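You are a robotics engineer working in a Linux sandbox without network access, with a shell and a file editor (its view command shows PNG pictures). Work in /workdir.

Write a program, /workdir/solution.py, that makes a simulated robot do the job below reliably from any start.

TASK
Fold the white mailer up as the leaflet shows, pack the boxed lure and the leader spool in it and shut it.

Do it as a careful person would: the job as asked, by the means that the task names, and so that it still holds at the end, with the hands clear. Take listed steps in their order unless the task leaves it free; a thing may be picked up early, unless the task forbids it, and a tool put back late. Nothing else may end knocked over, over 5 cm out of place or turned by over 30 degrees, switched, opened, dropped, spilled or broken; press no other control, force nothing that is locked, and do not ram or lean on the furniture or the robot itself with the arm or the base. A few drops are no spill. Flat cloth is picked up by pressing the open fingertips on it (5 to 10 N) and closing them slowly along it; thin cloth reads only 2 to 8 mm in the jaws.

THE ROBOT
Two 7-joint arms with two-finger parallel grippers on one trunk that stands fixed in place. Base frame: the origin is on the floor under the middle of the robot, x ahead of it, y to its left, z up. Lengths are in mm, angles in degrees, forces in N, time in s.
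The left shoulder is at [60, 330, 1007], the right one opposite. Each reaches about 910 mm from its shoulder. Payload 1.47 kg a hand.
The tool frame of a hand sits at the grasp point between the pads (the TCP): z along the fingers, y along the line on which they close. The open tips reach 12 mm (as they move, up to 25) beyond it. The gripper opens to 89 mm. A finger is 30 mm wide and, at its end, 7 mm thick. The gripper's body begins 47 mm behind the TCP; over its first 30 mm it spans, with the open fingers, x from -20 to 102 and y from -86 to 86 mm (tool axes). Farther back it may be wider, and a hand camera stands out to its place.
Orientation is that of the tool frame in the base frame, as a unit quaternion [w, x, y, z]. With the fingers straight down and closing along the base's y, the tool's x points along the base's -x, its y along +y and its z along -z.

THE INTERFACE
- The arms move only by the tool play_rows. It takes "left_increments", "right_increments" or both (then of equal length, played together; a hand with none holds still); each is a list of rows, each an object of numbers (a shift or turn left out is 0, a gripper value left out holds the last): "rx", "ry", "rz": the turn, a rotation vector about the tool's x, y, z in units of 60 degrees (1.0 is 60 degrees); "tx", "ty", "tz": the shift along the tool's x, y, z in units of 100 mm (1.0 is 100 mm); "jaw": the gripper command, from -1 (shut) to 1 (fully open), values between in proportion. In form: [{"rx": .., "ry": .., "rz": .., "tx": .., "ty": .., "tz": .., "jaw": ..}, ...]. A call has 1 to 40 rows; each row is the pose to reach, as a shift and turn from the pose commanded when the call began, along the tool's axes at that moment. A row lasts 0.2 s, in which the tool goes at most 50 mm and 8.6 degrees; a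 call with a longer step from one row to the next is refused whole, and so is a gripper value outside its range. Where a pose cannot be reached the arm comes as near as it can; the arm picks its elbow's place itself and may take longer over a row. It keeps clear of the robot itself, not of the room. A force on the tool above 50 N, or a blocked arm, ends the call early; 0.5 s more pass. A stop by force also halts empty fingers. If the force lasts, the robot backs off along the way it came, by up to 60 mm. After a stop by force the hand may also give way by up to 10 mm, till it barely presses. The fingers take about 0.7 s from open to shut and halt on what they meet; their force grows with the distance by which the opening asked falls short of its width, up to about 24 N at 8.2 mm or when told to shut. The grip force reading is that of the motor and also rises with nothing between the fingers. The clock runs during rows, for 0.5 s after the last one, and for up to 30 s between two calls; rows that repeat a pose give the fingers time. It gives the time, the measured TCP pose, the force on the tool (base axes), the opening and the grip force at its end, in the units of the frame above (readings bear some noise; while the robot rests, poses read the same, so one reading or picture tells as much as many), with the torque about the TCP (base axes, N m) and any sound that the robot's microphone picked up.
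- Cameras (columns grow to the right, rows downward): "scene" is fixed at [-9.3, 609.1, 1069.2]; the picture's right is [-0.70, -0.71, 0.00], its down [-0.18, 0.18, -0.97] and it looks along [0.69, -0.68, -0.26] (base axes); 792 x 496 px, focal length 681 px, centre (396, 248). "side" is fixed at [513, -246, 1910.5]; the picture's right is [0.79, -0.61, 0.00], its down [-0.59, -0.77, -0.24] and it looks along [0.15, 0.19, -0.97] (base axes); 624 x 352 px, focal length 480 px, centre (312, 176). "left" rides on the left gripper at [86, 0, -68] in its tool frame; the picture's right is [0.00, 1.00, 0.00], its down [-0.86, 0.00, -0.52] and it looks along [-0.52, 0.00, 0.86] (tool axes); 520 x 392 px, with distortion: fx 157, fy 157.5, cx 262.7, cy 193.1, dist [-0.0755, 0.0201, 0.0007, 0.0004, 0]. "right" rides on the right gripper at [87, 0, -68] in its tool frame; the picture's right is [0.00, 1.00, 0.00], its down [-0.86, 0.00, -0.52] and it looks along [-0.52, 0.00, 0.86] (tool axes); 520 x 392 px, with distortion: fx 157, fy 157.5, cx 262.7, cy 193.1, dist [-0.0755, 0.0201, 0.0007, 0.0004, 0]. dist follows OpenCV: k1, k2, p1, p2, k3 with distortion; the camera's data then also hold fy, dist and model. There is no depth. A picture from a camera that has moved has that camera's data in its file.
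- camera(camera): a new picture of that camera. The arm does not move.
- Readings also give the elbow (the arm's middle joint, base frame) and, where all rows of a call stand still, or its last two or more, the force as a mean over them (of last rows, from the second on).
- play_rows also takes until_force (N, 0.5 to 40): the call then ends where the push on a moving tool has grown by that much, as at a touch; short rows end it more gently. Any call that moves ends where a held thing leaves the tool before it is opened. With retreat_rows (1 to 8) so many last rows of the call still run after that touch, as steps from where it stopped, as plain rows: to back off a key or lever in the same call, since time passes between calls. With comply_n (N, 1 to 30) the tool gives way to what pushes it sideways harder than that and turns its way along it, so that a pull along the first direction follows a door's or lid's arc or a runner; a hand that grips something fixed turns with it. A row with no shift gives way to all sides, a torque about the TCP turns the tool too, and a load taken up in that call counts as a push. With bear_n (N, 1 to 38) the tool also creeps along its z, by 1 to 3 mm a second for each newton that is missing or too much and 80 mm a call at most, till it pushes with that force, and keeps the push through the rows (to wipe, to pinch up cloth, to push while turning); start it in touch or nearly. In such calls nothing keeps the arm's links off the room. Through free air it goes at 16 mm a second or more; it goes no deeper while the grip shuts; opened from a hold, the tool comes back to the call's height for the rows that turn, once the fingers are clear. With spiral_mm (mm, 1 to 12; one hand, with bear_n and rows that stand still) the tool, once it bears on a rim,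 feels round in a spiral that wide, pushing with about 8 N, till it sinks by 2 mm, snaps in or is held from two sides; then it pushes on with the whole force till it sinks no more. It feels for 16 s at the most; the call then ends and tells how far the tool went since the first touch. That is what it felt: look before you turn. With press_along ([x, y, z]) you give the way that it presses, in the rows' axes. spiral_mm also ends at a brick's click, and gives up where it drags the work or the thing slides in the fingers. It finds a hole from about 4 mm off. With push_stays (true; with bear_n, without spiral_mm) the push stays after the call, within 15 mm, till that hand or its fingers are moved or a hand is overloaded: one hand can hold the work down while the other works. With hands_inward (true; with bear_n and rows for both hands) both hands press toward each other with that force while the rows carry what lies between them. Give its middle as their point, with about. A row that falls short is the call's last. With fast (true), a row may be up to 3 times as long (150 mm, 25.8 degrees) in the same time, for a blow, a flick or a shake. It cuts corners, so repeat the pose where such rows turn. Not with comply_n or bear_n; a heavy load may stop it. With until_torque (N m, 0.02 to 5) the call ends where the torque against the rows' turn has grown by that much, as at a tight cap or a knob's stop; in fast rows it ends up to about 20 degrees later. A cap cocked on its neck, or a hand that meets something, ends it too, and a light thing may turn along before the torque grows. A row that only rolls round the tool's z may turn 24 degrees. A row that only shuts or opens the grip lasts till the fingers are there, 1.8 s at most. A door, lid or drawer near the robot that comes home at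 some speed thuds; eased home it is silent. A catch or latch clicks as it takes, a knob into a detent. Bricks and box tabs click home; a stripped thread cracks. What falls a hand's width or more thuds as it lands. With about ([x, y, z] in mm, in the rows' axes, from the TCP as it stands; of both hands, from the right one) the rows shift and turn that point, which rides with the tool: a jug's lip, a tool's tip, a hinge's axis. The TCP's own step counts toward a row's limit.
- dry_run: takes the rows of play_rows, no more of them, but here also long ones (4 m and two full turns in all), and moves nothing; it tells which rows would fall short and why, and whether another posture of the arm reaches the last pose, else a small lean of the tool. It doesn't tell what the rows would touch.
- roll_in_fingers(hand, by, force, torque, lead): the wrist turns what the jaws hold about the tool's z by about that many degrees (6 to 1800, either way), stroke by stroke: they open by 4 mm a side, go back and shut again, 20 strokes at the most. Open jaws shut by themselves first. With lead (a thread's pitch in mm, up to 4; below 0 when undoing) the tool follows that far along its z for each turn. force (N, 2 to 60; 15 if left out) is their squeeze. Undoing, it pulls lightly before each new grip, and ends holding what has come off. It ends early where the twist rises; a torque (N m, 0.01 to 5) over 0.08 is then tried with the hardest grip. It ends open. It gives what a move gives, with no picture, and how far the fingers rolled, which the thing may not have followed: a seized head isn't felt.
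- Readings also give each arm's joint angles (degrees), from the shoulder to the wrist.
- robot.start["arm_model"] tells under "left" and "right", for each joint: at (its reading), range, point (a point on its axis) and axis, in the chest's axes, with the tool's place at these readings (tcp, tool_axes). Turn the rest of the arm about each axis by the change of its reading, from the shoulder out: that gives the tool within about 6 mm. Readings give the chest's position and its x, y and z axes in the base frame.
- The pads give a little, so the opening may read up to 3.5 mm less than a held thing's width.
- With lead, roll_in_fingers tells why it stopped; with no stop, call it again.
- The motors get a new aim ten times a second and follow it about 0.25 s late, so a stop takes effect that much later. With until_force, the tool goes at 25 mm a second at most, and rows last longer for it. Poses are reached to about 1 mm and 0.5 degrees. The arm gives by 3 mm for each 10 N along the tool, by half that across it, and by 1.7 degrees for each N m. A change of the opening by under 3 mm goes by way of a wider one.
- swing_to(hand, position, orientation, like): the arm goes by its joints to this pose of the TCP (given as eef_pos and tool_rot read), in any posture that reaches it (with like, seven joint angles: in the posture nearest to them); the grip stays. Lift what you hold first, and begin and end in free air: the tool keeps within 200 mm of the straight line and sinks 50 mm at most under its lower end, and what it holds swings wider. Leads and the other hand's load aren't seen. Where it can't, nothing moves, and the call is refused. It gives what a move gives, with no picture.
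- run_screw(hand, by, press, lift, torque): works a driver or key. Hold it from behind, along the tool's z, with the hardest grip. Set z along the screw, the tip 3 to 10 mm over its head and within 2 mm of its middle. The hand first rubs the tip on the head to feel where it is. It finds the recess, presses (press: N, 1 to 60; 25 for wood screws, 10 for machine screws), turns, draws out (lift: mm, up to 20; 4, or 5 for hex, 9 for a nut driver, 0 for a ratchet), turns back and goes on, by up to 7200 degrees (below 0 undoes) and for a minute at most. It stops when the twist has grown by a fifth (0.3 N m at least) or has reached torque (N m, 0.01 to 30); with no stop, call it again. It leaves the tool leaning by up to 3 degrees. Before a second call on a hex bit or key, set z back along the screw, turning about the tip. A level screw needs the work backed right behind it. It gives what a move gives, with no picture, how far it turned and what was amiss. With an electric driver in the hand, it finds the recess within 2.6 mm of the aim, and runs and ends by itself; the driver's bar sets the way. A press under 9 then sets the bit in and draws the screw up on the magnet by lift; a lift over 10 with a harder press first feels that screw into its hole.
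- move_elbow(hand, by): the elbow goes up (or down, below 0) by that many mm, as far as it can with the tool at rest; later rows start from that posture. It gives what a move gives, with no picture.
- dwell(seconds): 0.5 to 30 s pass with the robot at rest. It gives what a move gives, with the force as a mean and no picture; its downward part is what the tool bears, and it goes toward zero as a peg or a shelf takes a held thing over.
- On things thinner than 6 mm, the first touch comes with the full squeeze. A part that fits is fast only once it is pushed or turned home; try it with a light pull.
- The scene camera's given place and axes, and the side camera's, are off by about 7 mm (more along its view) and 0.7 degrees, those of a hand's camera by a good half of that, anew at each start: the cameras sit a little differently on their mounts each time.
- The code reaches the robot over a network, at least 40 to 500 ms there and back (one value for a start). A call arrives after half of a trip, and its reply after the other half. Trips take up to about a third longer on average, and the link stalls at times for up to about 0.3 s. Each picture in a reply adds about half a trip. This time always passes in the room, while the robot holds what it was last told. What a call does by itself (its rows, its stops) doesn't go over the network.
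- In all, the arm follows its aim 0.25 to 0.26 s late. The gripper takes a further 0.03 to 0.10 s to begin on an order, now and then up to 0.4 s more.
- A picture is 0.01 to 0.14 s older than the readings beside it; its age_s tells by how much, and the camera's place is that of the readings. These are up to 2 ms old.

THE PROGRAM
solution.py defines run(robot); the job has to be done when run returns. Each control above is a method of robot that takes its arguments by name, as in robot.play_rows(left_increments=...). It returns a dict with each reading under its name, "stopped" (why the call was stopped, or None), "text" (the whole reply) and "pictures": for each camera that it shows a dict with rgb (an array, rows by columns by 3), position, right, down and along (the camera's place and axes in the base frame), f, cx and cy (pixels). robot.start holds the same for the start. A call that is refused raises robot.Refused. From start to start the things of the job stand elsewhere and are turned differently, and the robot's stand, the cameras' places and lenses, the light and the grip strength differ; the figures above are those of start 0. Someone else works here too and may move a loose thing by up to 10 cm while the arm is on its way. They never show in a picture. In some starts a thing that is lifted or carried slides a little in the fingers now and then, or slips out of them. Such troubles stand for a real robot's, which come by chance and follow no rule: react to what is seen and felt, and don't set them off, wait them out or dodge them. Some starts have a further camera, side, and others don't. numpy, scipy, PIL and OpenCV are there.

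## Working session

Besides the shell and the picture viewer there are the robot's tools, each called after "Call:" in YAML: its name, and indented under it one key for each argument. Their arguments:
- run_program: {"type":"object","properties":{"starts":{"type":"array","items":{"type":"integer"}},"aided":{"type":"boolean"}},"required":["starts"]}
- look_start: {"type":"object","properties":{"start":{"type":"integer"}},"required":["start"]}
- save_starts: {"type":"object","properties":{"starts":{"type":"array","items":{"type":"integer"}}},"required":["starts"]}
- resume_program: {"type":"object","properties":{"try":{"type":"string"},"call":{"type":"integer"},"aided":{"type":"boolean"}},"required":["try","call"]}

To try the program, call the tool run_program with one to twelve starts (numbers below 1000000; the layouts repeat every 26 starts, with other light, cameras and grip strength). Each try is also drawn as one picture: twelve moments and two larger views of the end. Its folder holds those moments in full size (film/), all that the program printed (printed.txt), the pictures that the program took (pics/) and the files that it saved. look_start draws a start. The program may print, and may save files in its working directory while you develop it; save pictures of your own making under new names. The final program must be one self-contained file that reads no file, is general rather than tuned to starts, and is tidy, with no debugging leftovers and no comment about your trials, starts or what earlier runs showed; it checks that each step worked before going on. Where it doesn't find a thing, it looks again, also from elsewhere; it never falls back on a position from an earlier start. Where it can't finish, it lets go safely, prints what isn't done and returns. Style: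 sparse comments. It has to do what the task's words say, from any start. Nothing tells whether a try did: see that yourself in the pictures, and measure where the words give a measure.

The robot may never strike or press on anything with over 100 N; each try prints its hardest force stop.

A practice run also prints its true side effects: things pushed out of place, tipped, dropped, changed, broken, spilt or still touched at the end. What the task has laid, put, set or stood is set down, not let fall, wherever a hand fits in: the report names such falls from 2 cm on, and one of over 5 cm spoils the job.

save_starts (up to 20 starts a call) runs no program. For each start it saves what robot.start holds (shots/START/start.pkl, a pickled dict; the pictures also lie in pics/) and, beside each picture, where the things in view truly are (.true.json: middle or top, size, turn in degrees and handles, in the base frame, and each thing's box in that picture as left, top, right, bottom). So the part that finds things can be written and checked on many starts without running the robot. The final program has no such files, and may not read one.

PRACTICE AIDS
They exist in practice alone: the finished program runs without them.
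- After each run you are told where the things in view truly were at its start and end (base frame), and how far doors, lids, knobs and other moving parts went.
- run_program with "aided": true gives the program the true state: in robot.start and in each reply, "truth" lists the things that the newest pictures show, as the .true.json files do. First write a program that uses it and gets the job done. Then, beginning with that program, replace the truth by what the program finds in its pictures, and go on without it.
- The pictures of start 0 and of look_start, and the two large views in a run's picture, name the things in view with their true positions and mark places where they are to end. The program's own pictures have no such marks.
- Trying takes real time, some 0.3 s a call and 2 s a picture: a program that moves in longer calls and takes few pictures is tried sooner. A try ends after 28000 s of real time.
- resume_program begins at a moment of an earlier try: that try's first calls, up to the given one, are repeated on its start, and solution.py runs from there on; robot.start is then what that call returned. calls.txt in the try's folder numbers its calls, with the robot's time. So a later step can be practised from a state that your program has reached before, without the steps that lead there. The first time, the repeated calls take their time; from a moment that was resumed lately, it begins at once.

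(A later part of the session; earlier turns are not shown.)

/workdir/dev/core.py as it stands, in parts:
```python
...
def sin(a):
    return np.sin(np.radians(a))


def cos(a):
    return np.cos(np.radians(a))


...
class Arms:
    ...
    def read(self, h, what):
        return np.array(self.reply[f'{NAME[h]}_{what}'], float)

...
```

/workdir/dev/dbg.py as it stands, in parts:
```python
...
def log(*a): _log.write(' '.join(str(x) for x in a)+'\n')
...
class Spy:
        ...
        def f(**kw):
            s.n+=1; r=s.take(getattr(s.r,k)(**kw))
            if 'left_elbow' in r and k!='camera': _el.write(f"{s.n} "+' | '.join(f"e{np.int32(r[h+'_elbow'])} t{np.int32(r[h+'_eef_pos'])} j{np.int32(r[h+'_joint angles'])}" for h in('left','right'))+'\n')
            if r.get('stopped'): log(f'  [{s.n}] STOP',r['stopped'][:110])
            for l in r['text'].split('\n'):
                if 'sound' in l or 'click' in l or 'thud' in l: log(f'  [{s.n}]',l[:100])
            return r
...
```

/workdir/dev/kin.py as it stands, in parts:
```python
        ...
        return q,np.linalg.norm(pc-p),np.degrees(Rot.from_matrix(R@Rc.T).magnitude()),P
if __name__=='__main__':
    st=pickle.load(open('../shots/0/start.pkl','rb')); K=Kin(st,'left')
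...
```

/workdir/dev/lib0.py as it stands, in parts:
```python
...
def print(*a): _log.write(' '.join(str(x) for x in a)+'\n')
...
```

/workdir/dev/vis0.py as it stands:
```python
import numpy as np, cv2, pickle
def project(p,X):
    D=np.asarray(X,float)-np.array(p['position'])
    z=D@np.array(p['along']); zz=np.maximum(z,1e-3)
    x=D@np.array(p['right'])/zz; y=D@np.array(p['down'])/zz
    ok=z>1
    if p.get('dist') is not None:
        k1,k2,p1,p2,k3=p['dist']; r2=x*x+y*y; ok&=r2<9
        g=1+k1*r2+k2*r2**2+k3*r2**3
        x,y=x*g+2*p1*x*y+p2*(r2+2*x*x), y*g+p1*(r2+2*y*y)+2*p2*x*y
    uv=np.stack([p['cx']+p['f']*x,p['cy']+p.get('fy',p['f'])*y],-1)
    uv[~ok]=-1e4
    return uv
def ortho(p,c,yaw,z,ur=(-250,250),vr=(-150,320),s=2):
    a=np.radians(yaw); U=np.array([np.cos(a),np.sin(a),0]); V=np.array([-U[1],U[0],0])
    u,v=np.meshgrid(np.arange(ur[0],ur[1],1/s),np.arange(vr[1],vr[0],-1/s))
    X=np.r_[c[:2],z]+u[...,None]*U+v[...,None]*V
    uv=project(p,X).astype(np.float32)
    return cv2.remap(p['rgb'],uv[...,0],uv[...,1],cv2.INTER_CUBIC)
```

```bash
cd /workdir; cat > dev/sheet.py <<'E'
import sys,pickle,glob,cv2,numpy as np
def sheet(ims,cols,name,labels=None):
    h=max(i.shape[0] for i in ims); w=max(i.shape[1] for i in ims)
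    rows=(len(ims)+cols-1)//cols
    S=np.zeros((rows*h,cols*w,3),np.uint8)
    for k,i in enumerate(ims):
        i=np.ascontiguousarray(i if i.ndim==3 else np.dstack([i]*3)).copy()
        if labels: cv2.putText(i,str(labels[k]),(4,14),0,.5,(255,255,0),1)
        S[k//cols*h:k//cols*h+i.shape[0],k%cols*w:k%cols*w+i.shape[1]]=i
    cv2.imwrite(name,S[...,::-1])
if __name__=='__main__':
    fs=sorted(glob.glob(sys.argv[1])); a,b=int(sys.argv[2]),int(sys.argv[3]); fs=fs[a:b]
    ds=[pickle.load(open(f,'rb')) for f in fs]
    ims=[d['pic']['rgb'] if d['cam'] in('left','right') else cv2.resize(d['pic']['rgb'],(520,326)) for d in ds]
    sheet(ims,4,'/workdir/pics/s.png',[f[-24:-4]+' '+d['cam'] for f,d in zip(fs,ds)])
E
python3 dev/sheet.py 'runs/056_start110/view*' 0 16; cp pics/s.png pics/s1.png;  python3 dev/sheet.py 'runs/056_start110/view*' 16 28; cp pics/s.png pics/s2.png; python3 dev/sheet.py 'runs/056_start110/view*' 28 40
```

```text
(no output)
```

View /workdir/pics/s1.png

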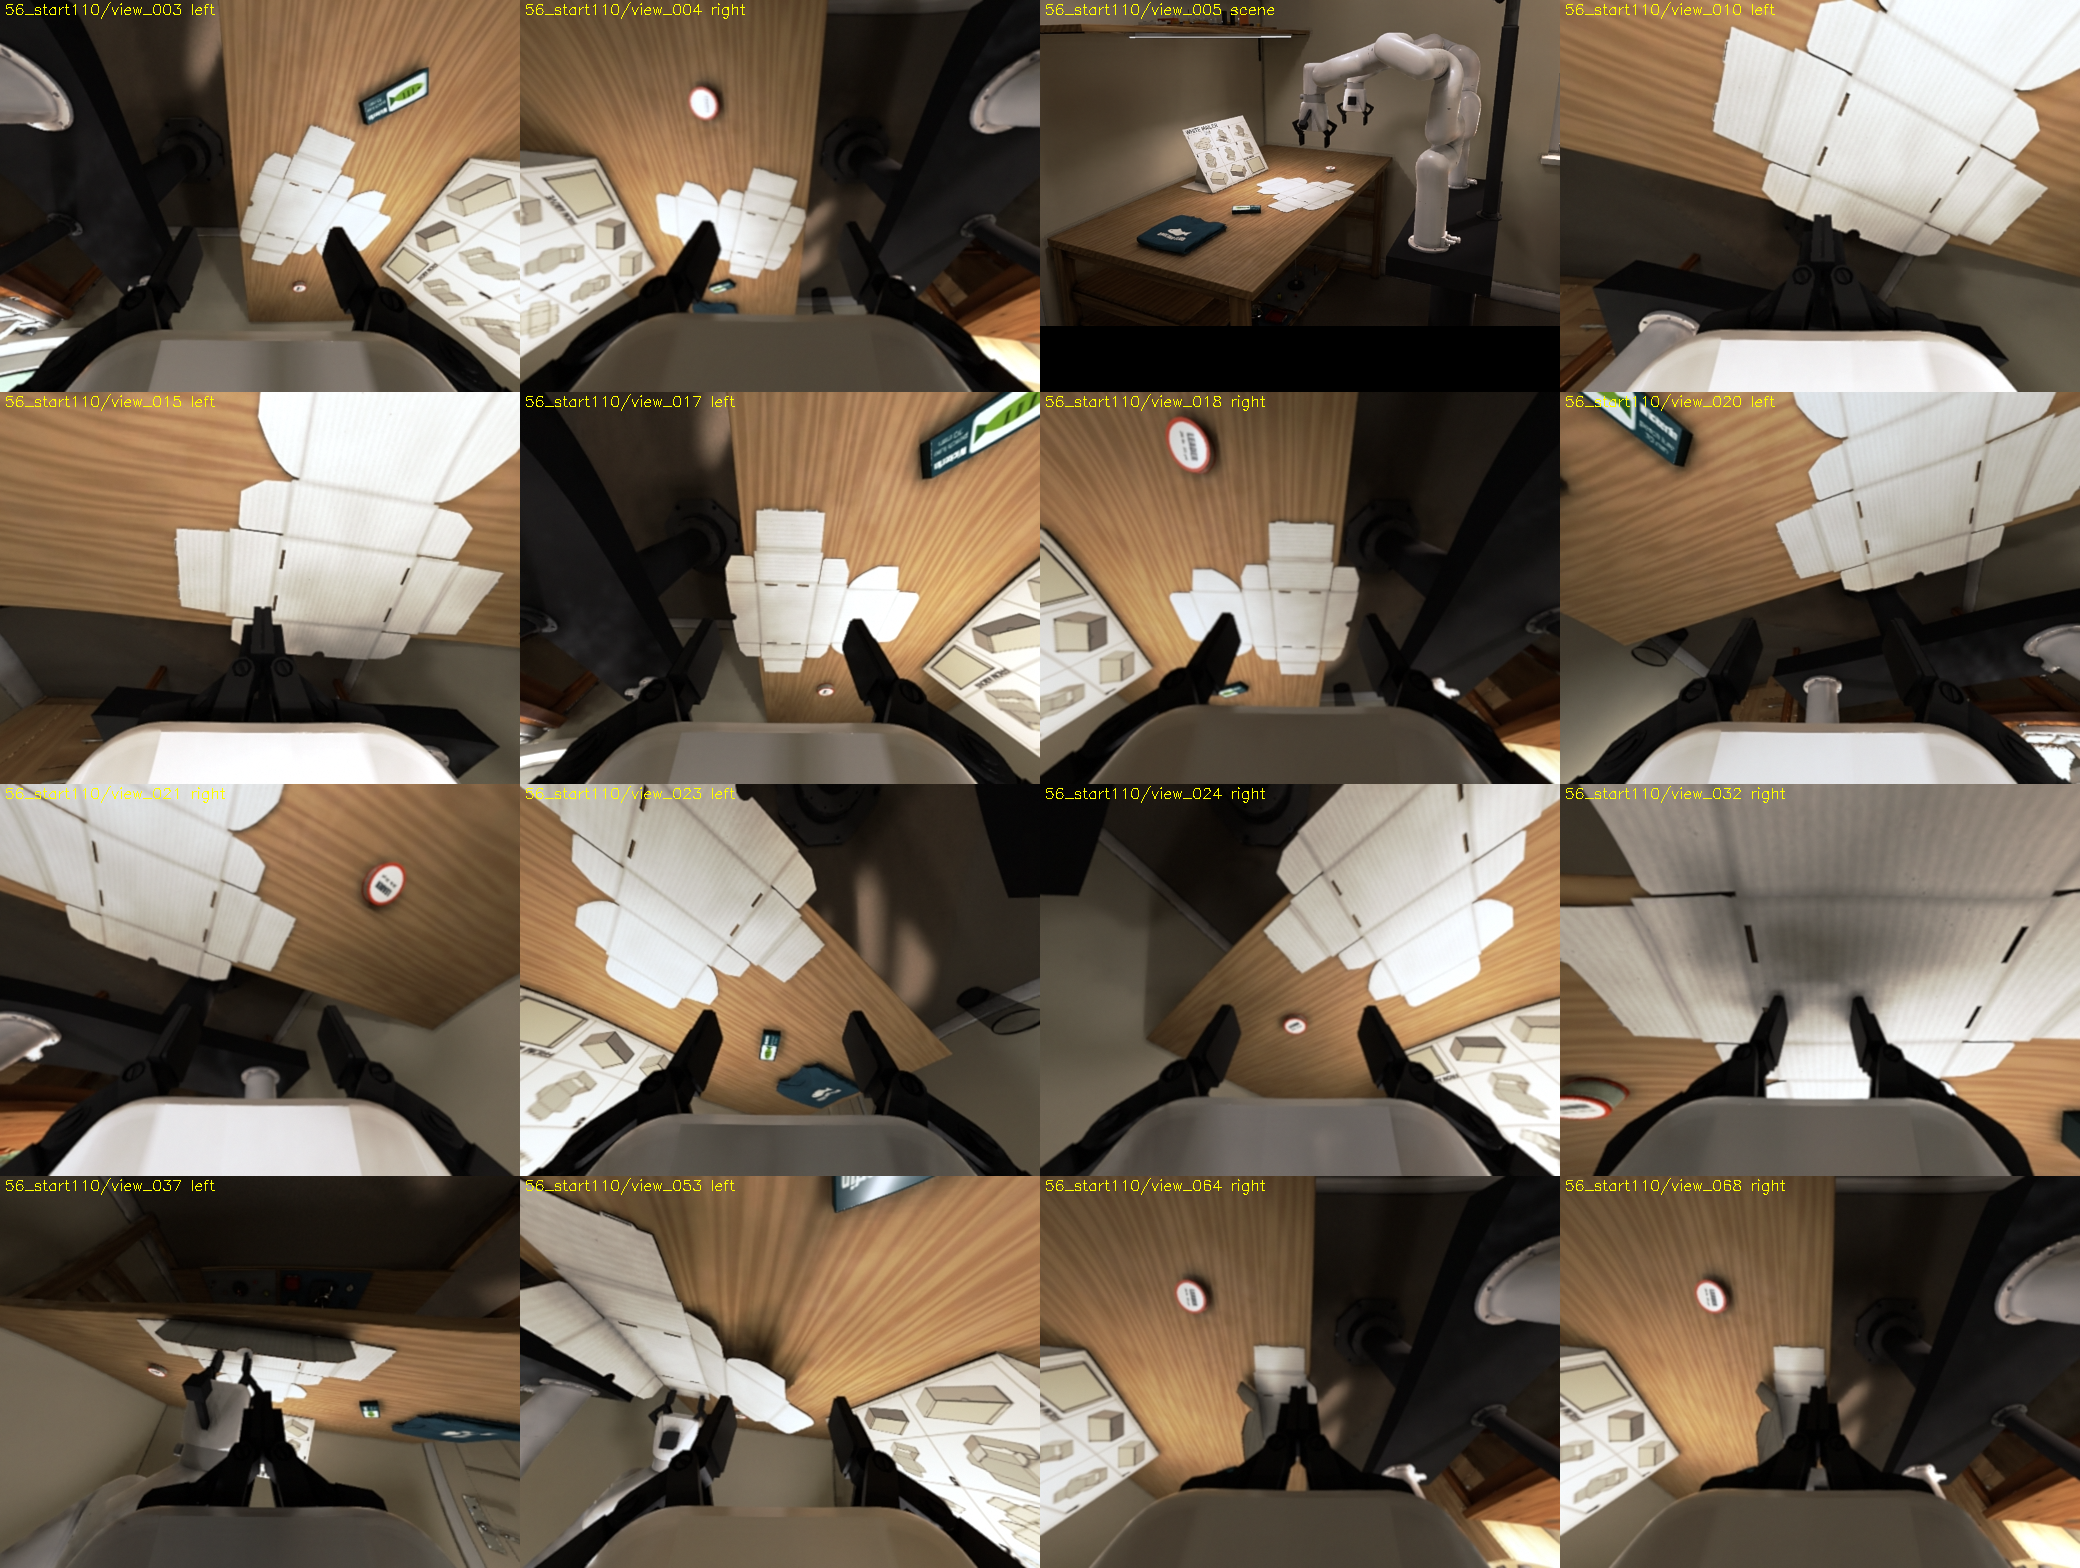

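View /workdir/pics/s2.png

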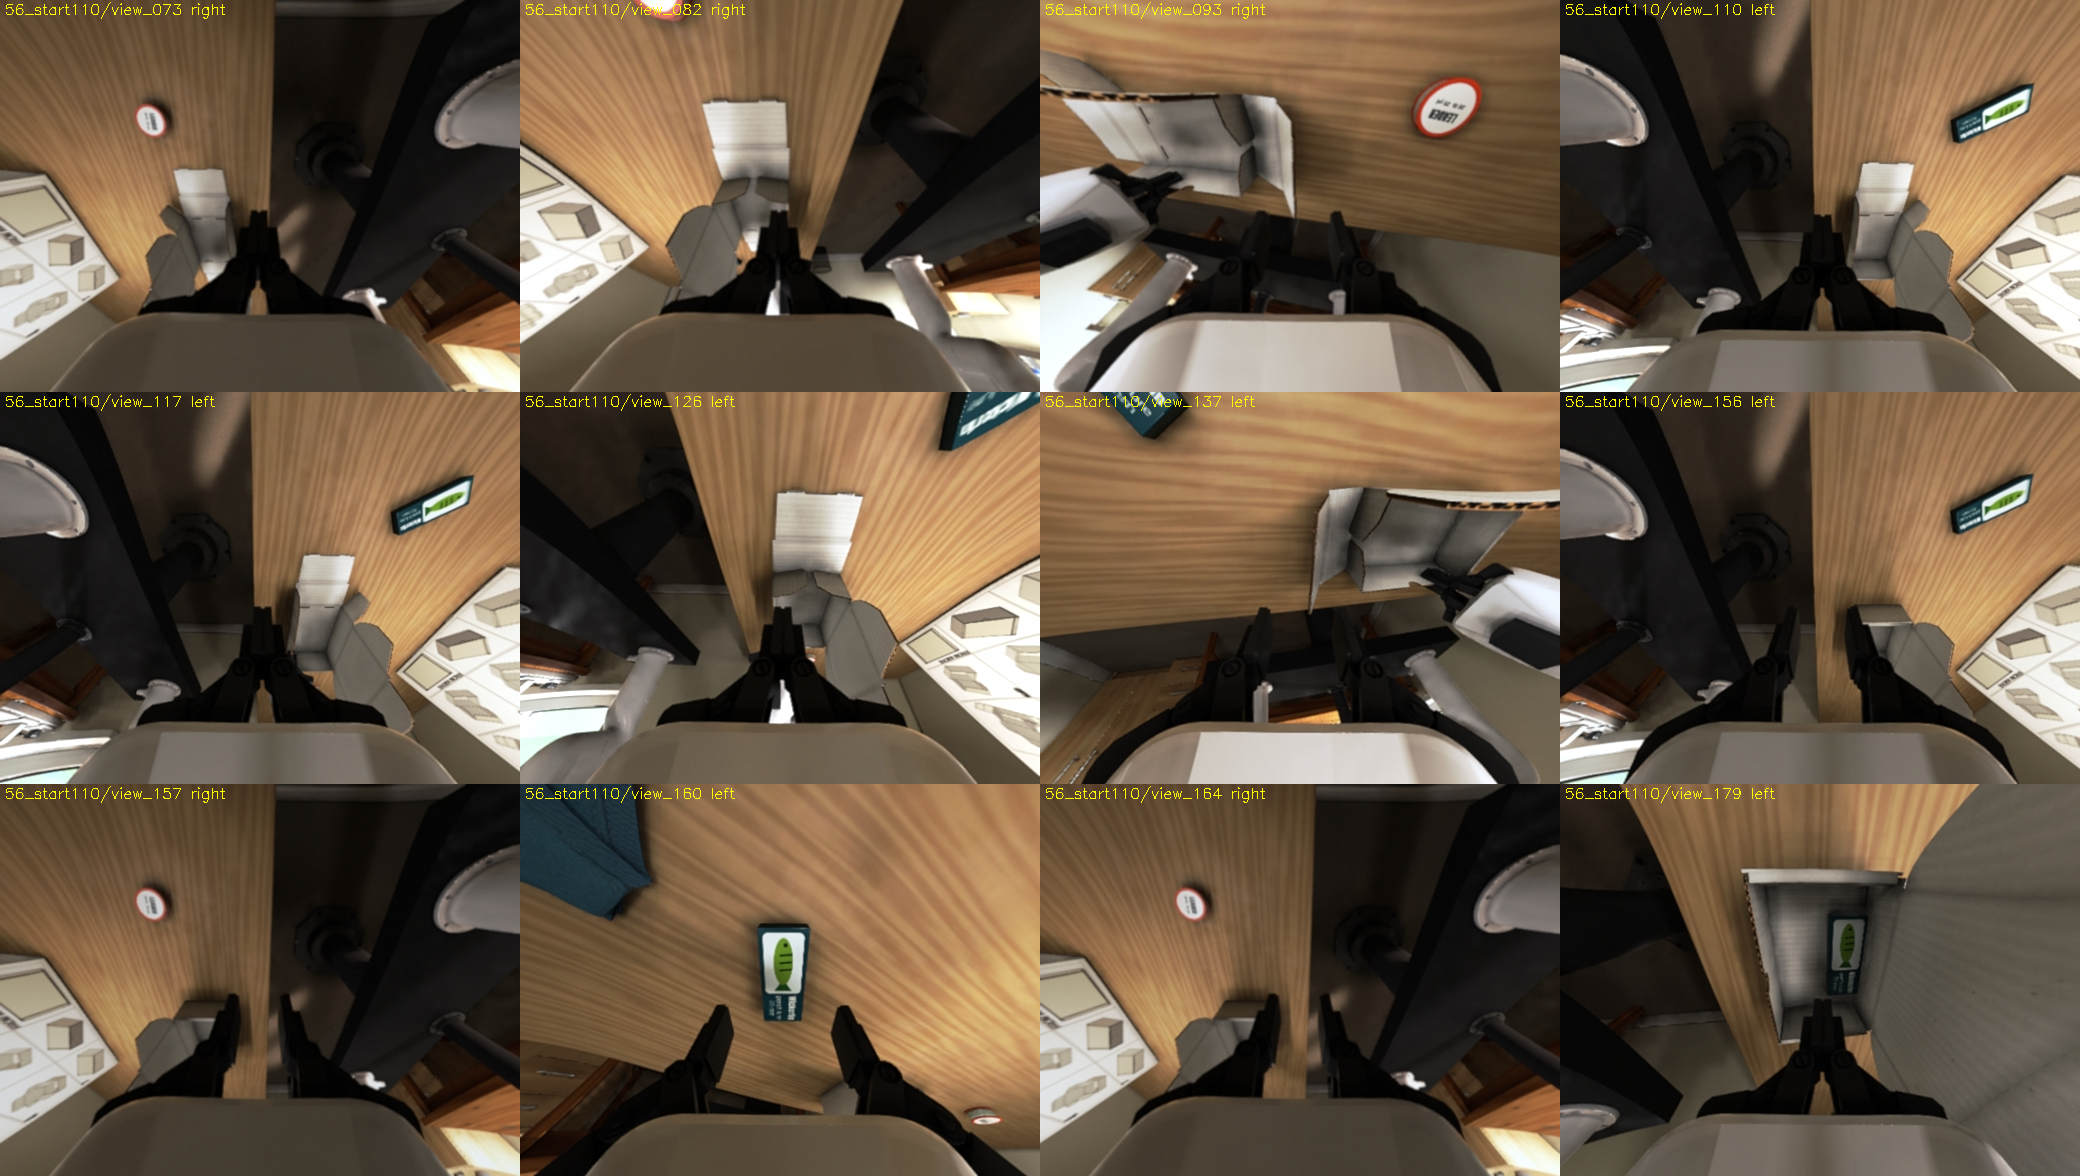

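View /workdir/pics/s.png

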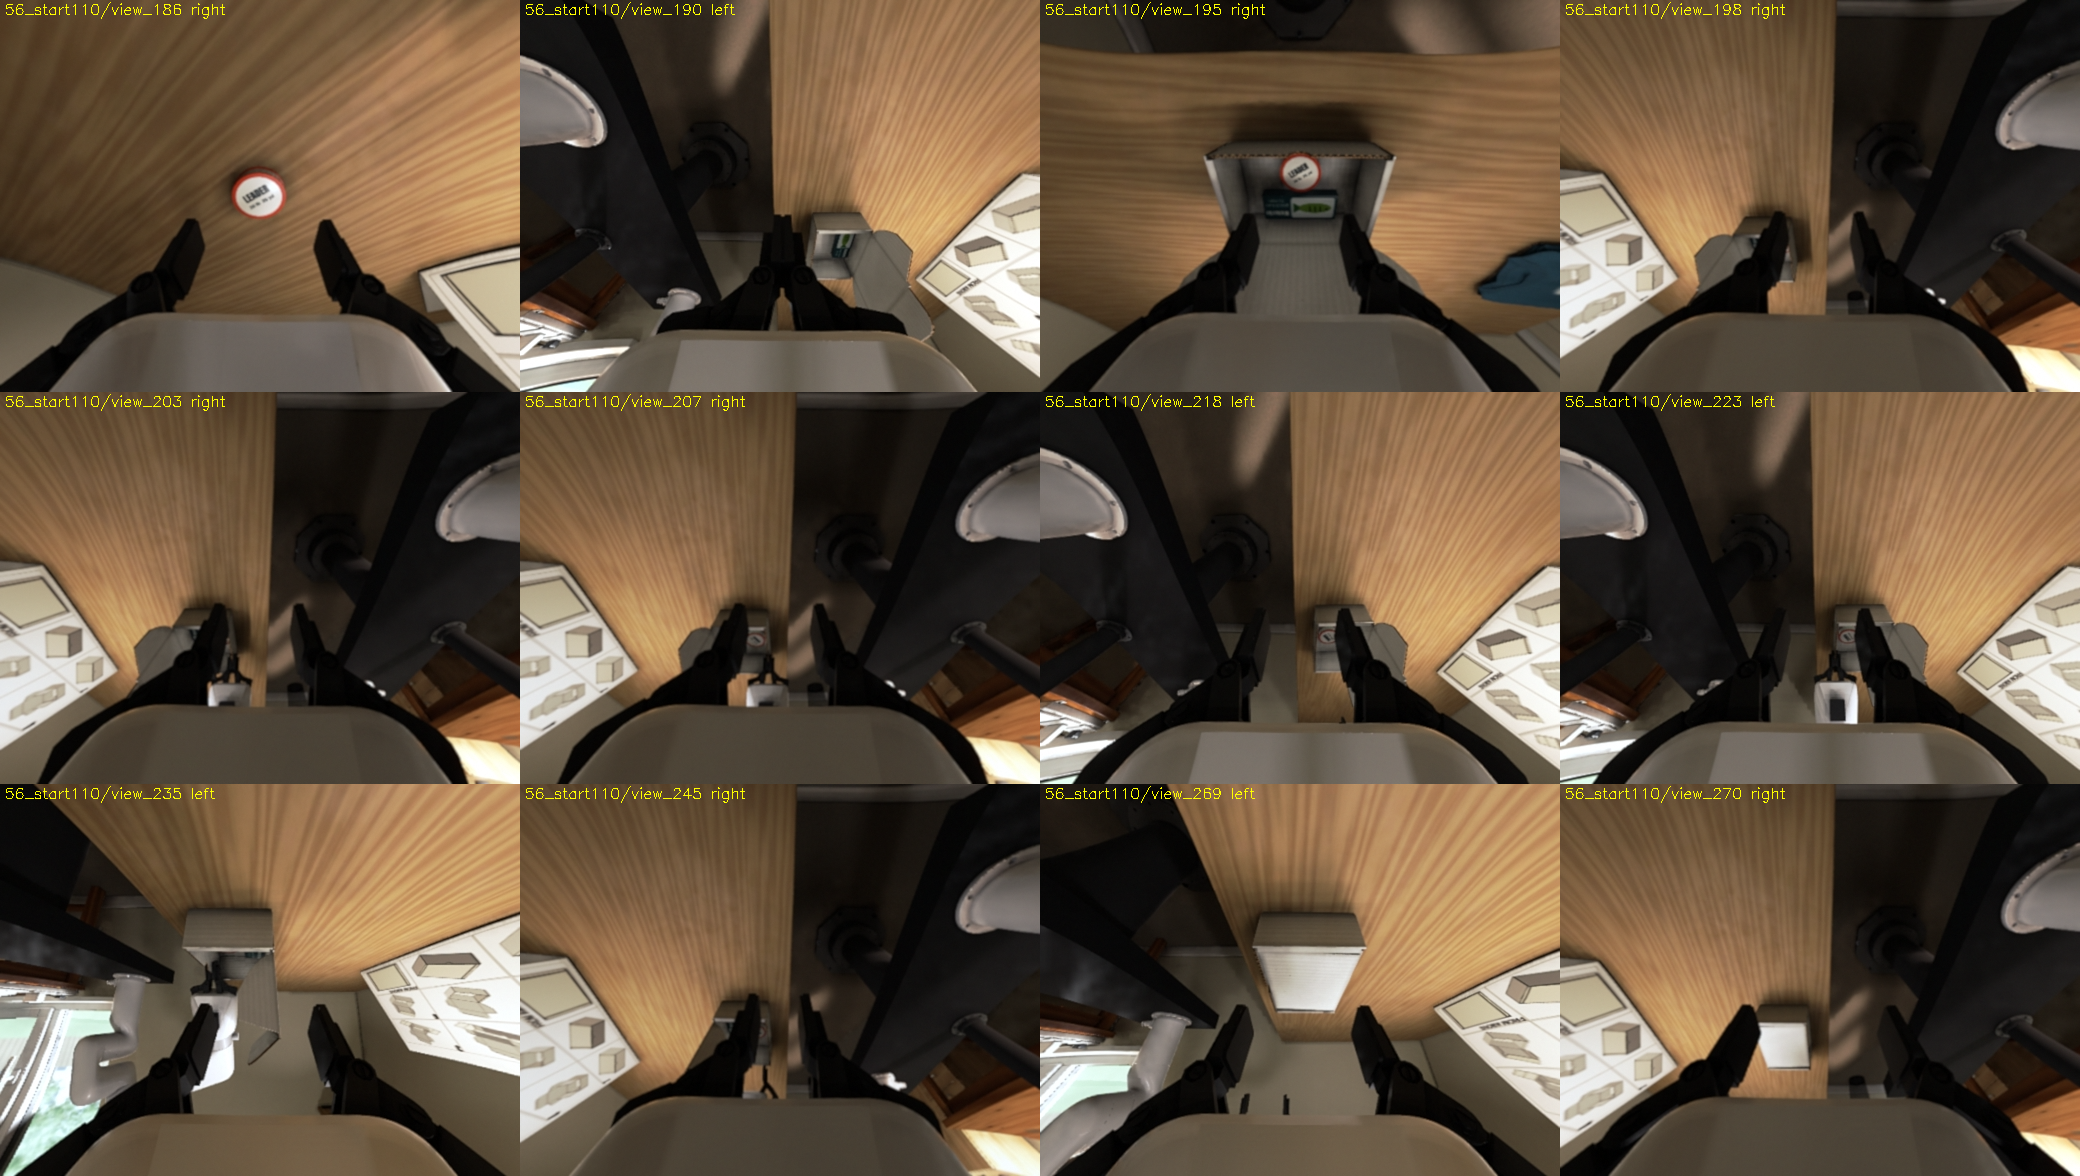

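```bash
cd /workdir; cat > /tmp/a.py <<'E'
import sys,glob,pickle,cv2,numpy as np
sys.path.insert(0,'dev')
from sheet import sheet
seen={}
for d in sorted(glob.glob('runs/05[0-6]*'))[::-1]:
    s=d.split('start')[1]
    f=d+'/view_003.pkl'
    try: v=pickle.load(open(f,'rb'))
    except: continue
    if s not in seen: seen[s]=v
print(len(seen),[(s,int(s)%26) for s in seen])
sheet([cv2.resize(v['pic']['rgb'],(390,294),interpolation=cv2.INTER_AREA) for v in seen.values()],5,'pics/s.png',list(seen))
for s,v in seen.items(): print(s,{k:v['pic'][k] for k in('f','fy','cx','cy','dist')},v['pic']['rgb'].shape)
E
python3 /tmp/a.py
```

```text
14 [('129', 25), ('128', 24), ('121', 17), ('116', 12), ('115', 11), ('113', 9), ('111', 7), ('110', 6), ('126', 22), ('119', 15), ('105', 1), ('118', 14), ('114', 10), ('108', 4)]
129 {'f': 157.0, 'fy': 157.5, 'cx': 262.7, 'cy': 193.1, 'dist': array([-0.0755,  0.0201,  0.0007,  0.0004,  0.    ])} (392, 520, 3)
128 {'f': 157.0, 'fy': 157.5, 'cx': 262.7, 'cy': 193.1, 'dist': array([-0.0755,  0.0201,  0.0007,  0.0004,  0.    ])} (392, 520, 3)
121 {'f': 157.0, 'fy': 157.5, 'cx': 262.7, 'cy': 193.1, 'dist': array([-0.0755,  0.0201,  0.0007,  0.0004,  0.    ])} (392, 520, 3)
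116 {'f': 157.0, 'fy': 157.5, 'cx': 262.7, 'cy': 193.1, 'dist': array([-0.0755,  0.0201,  0.0007,  0.0004,  0.    ])} (392, 520, 3)
115 {'f': 157.0, 'fy': 157.5, 'cx': 262.7, 'cy': 193.1, 'dist': array([-0.0755,  0.0201,  0.0007,  0.0004,  0.    ])} (392, 520, 3)
113 {'f': 157.0, 'fy': 157.5, 'cx': 262.7, 'cy': 193.1, 'dist': array([-0.0755,  0.0201,  0.0007,  0.0004,  0.    ])} (392, 520, 3)
111 {'f': 157.0, 'fy': 157.5, 'cx': 262.7, 'cy': 193.1, 'dist': array([-0.0755,  0.0201,  0.0007,  0.0004,  0.    ])} (392, 520, 3)
110 {'f': 157.0, 'fy': 157.5, 'cx': 262.7, 'cy': 193.1, 'dist': array([-0.0755,  0.0201,  0.0007,  0.0004,  0.    ])} (392, 520, 3)
126 {'f': 157.0, 'fy': 157.5, 'cx': 262.7, 'cy': 193.1, 'dist': array([-0.0755,  0.0201,  0.0007,  0.0004,  0.    ])} (392, 520, 3)
119 {'f': 157.0, 'fy': 157.5, 'cx': 262.7, 'cy': 193.1, 'dist': array([-0.0755,  0.0201,  0.0007,  0.0004,  0.    ])} (392, 520, 3)
105 {'f': 157.0, 'fy': 157.5, 'cx': 262.7, 'cy': 193.1, 'dist': array([-0.0755,  0.0201,  0.0007,  0.0004,  0.    ])} (392, 520, 3)
118 {'f': 157.0, 'fy': 157.5, 'cx': 262.7, 'cy': 193.1, 'dist': array([-0.0755,  0.0201,  0.0007,  0.0004,  0.    ])} (392, 520, 3)
114 {'f': 157.0, 'fy': 157.5, 'cx': 262.7, 'cy': 193.1, 'dist': array([-0.0755,  0.0201,  0.0007,  0.0004,  0.    ])} (392, 520, 3)
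108 {'f': 157.0, 'fy': 157.5, 'cx': 262.7, 'cy': 193.1, 'dist': array([-0.0755,  0.0201,  0.0007,  0.0004,  0.    ])} (392, 520, 3)
```

View /workdir/pics/s.png

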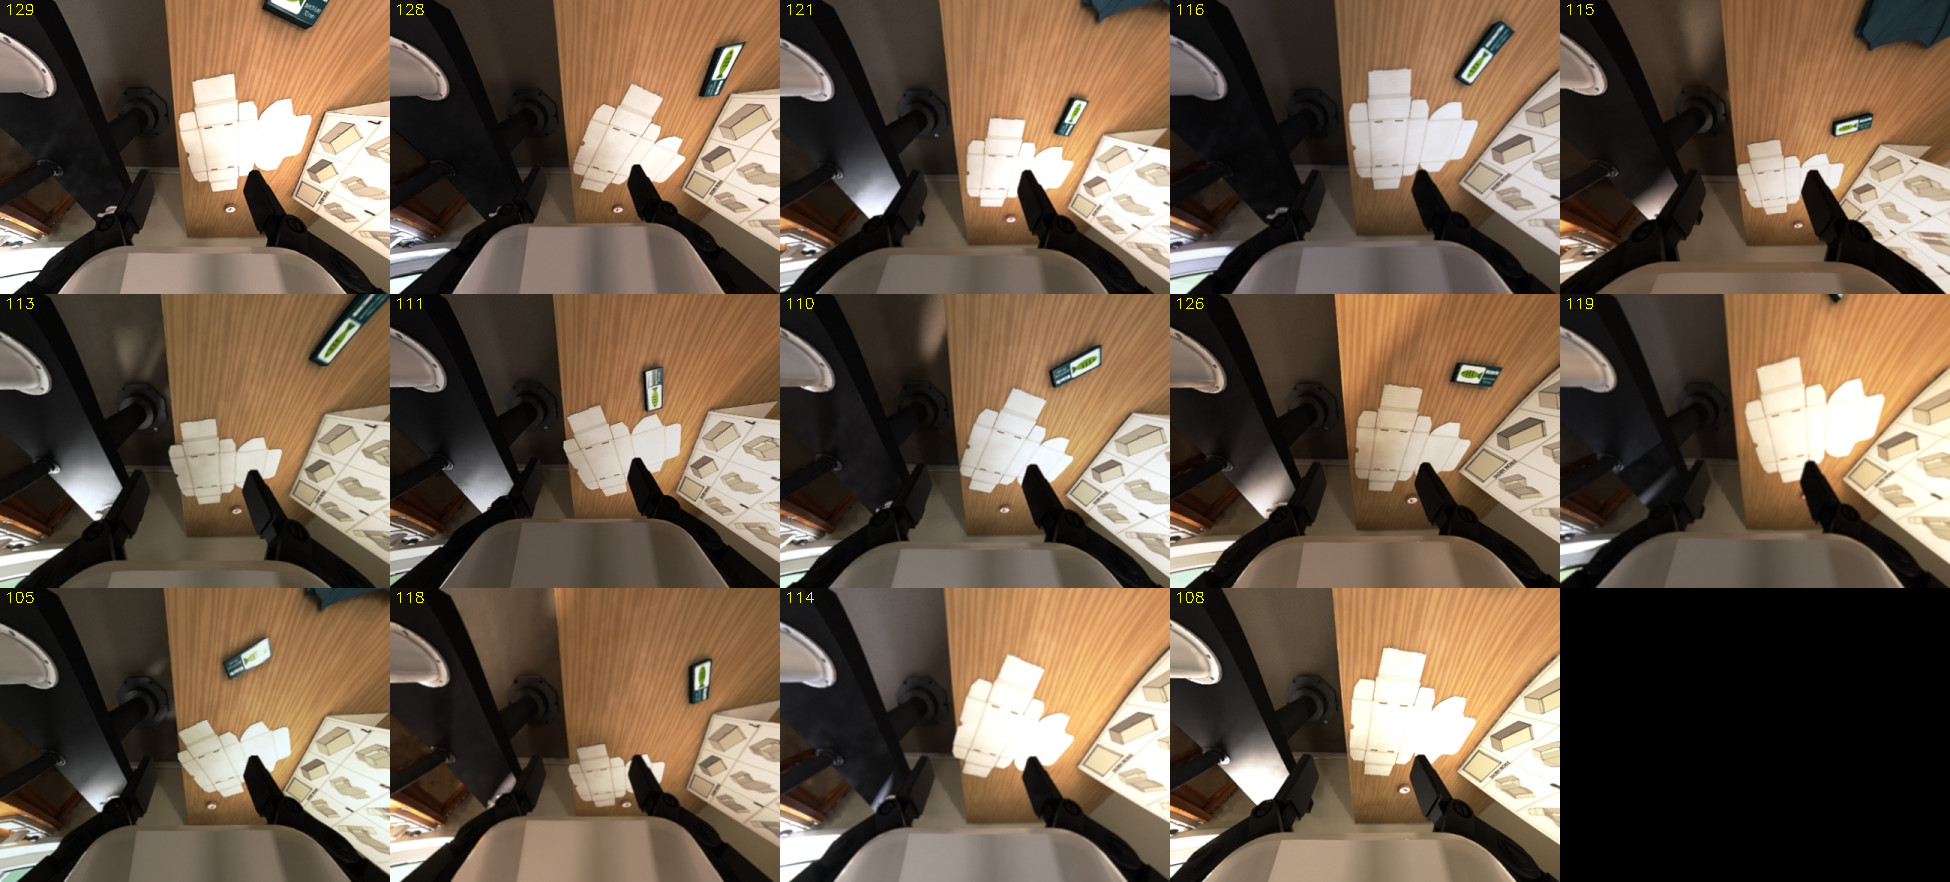

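```bash
cd /workdir/dev; cat > vt.py <<'E'
"""offline helpers: load dumped views with precise truth"""
import glob,pickle,numpy as np,cv2
from sheet import sheet
np.set_printoptions(precision=2,suppress=True,linewidth=200)
TN={'front wall':'front','back wall':'back','lid':'lid','tuck flap':'tuck'}
for _s in ('left','right'):
    for _k,_v in (('front ear','front ear'),('back ear','back ear'),('outer wall','outer'),('wall top','top'),('inner wall','inner'),('lid wing','wing')): TN[_s+' '+_k]=_s+' '+_v
def load(f):
    d=pickle.load(open(f,'rb')); d['f']=f; return d
def views(run): return [load(f) for f in sorted(glob.glob(f'/workdir/runs/{run}/view_*.pkl'))]
def truth(d):
    """x,y,heading from centre and crease axes of the things seen"""
    m=d['T']['white mailer']; h0=m['yaw']+90; hs=[]
    for n in d['seen']:
        t=d['T'][n]
        if n[13:] in('front wall','back wall','left outer wall','right outer wall','lid','tuck flap','left wall top','right wall top','left inner wall','right inner wall'):
            a=np.degrees(np.arctan2(t['axis'][1],t['axis'][0])); hs.append((a-h0+45)%90-45)
    h=h0+(np.clip(np.mean(hs),-.5,.5)+np.clip(0,np.mean(hs)-.3,np.mean(hs)+.3))/2 if hs else h0
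    h=(h+180)%360-180
    c,s=np.cos(np.radians(h)),np.sin(np.radians(h)); P=[m['centre'][:2]]
    for n,(x,y) in {'front wall':(-59,0),'back wall':(59,0),'left outer wall':(0,93.2),'right outer wall':(0,-93.2)}.items():
        if 'white mailer '+n in d['seen']: p=d['T']['white mailer '+n]['pivot']; P.append([p[0]-c*x+s*y,p[1]-s*x-c*y])
    return np.r_[np.mean(P,0),h]
E
cat > /tmp/a.py <<'E'
import sys; sys.path.insert(0,'/workdir/dev')
from vt import *
exec(open('/workdir/dev/core.py').read()); exec(open('/workdir/dev/model.py').read())
from vis0 import project
ims=[]
for run in ['056_start110','056_start113','056_start115','056_start116','056_start121','056_start128','056_start129','055_start119','055_start126','055_start105']:
    V=views(run)
    for d in (V[0],V[1],V[16],V[20],V[-3] ,V[-1]) if len(V)>30 else []:
        if d['cam']=='scene': continue
        rgb=cv2.GaussianBlur(d['pic']['rgb'].astype(np.float32),(0,0),.8)+4
        c=np.log(rgb[...,0]/rgb[...,2])
        ims.append(cv2.resize(cv2.applyColorMap(np.uint8(np.clip(c/1.4+.1,0,1)*255),cv2.COLORMAP_TURBO)[...,::-1],(340,256),interpolation=cv2.INTER_AREA))
sheet(ims[:48],6,'/workdir/pics/s.png')
E
python3 /tmp/a.py
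```

```text
(no output)
```

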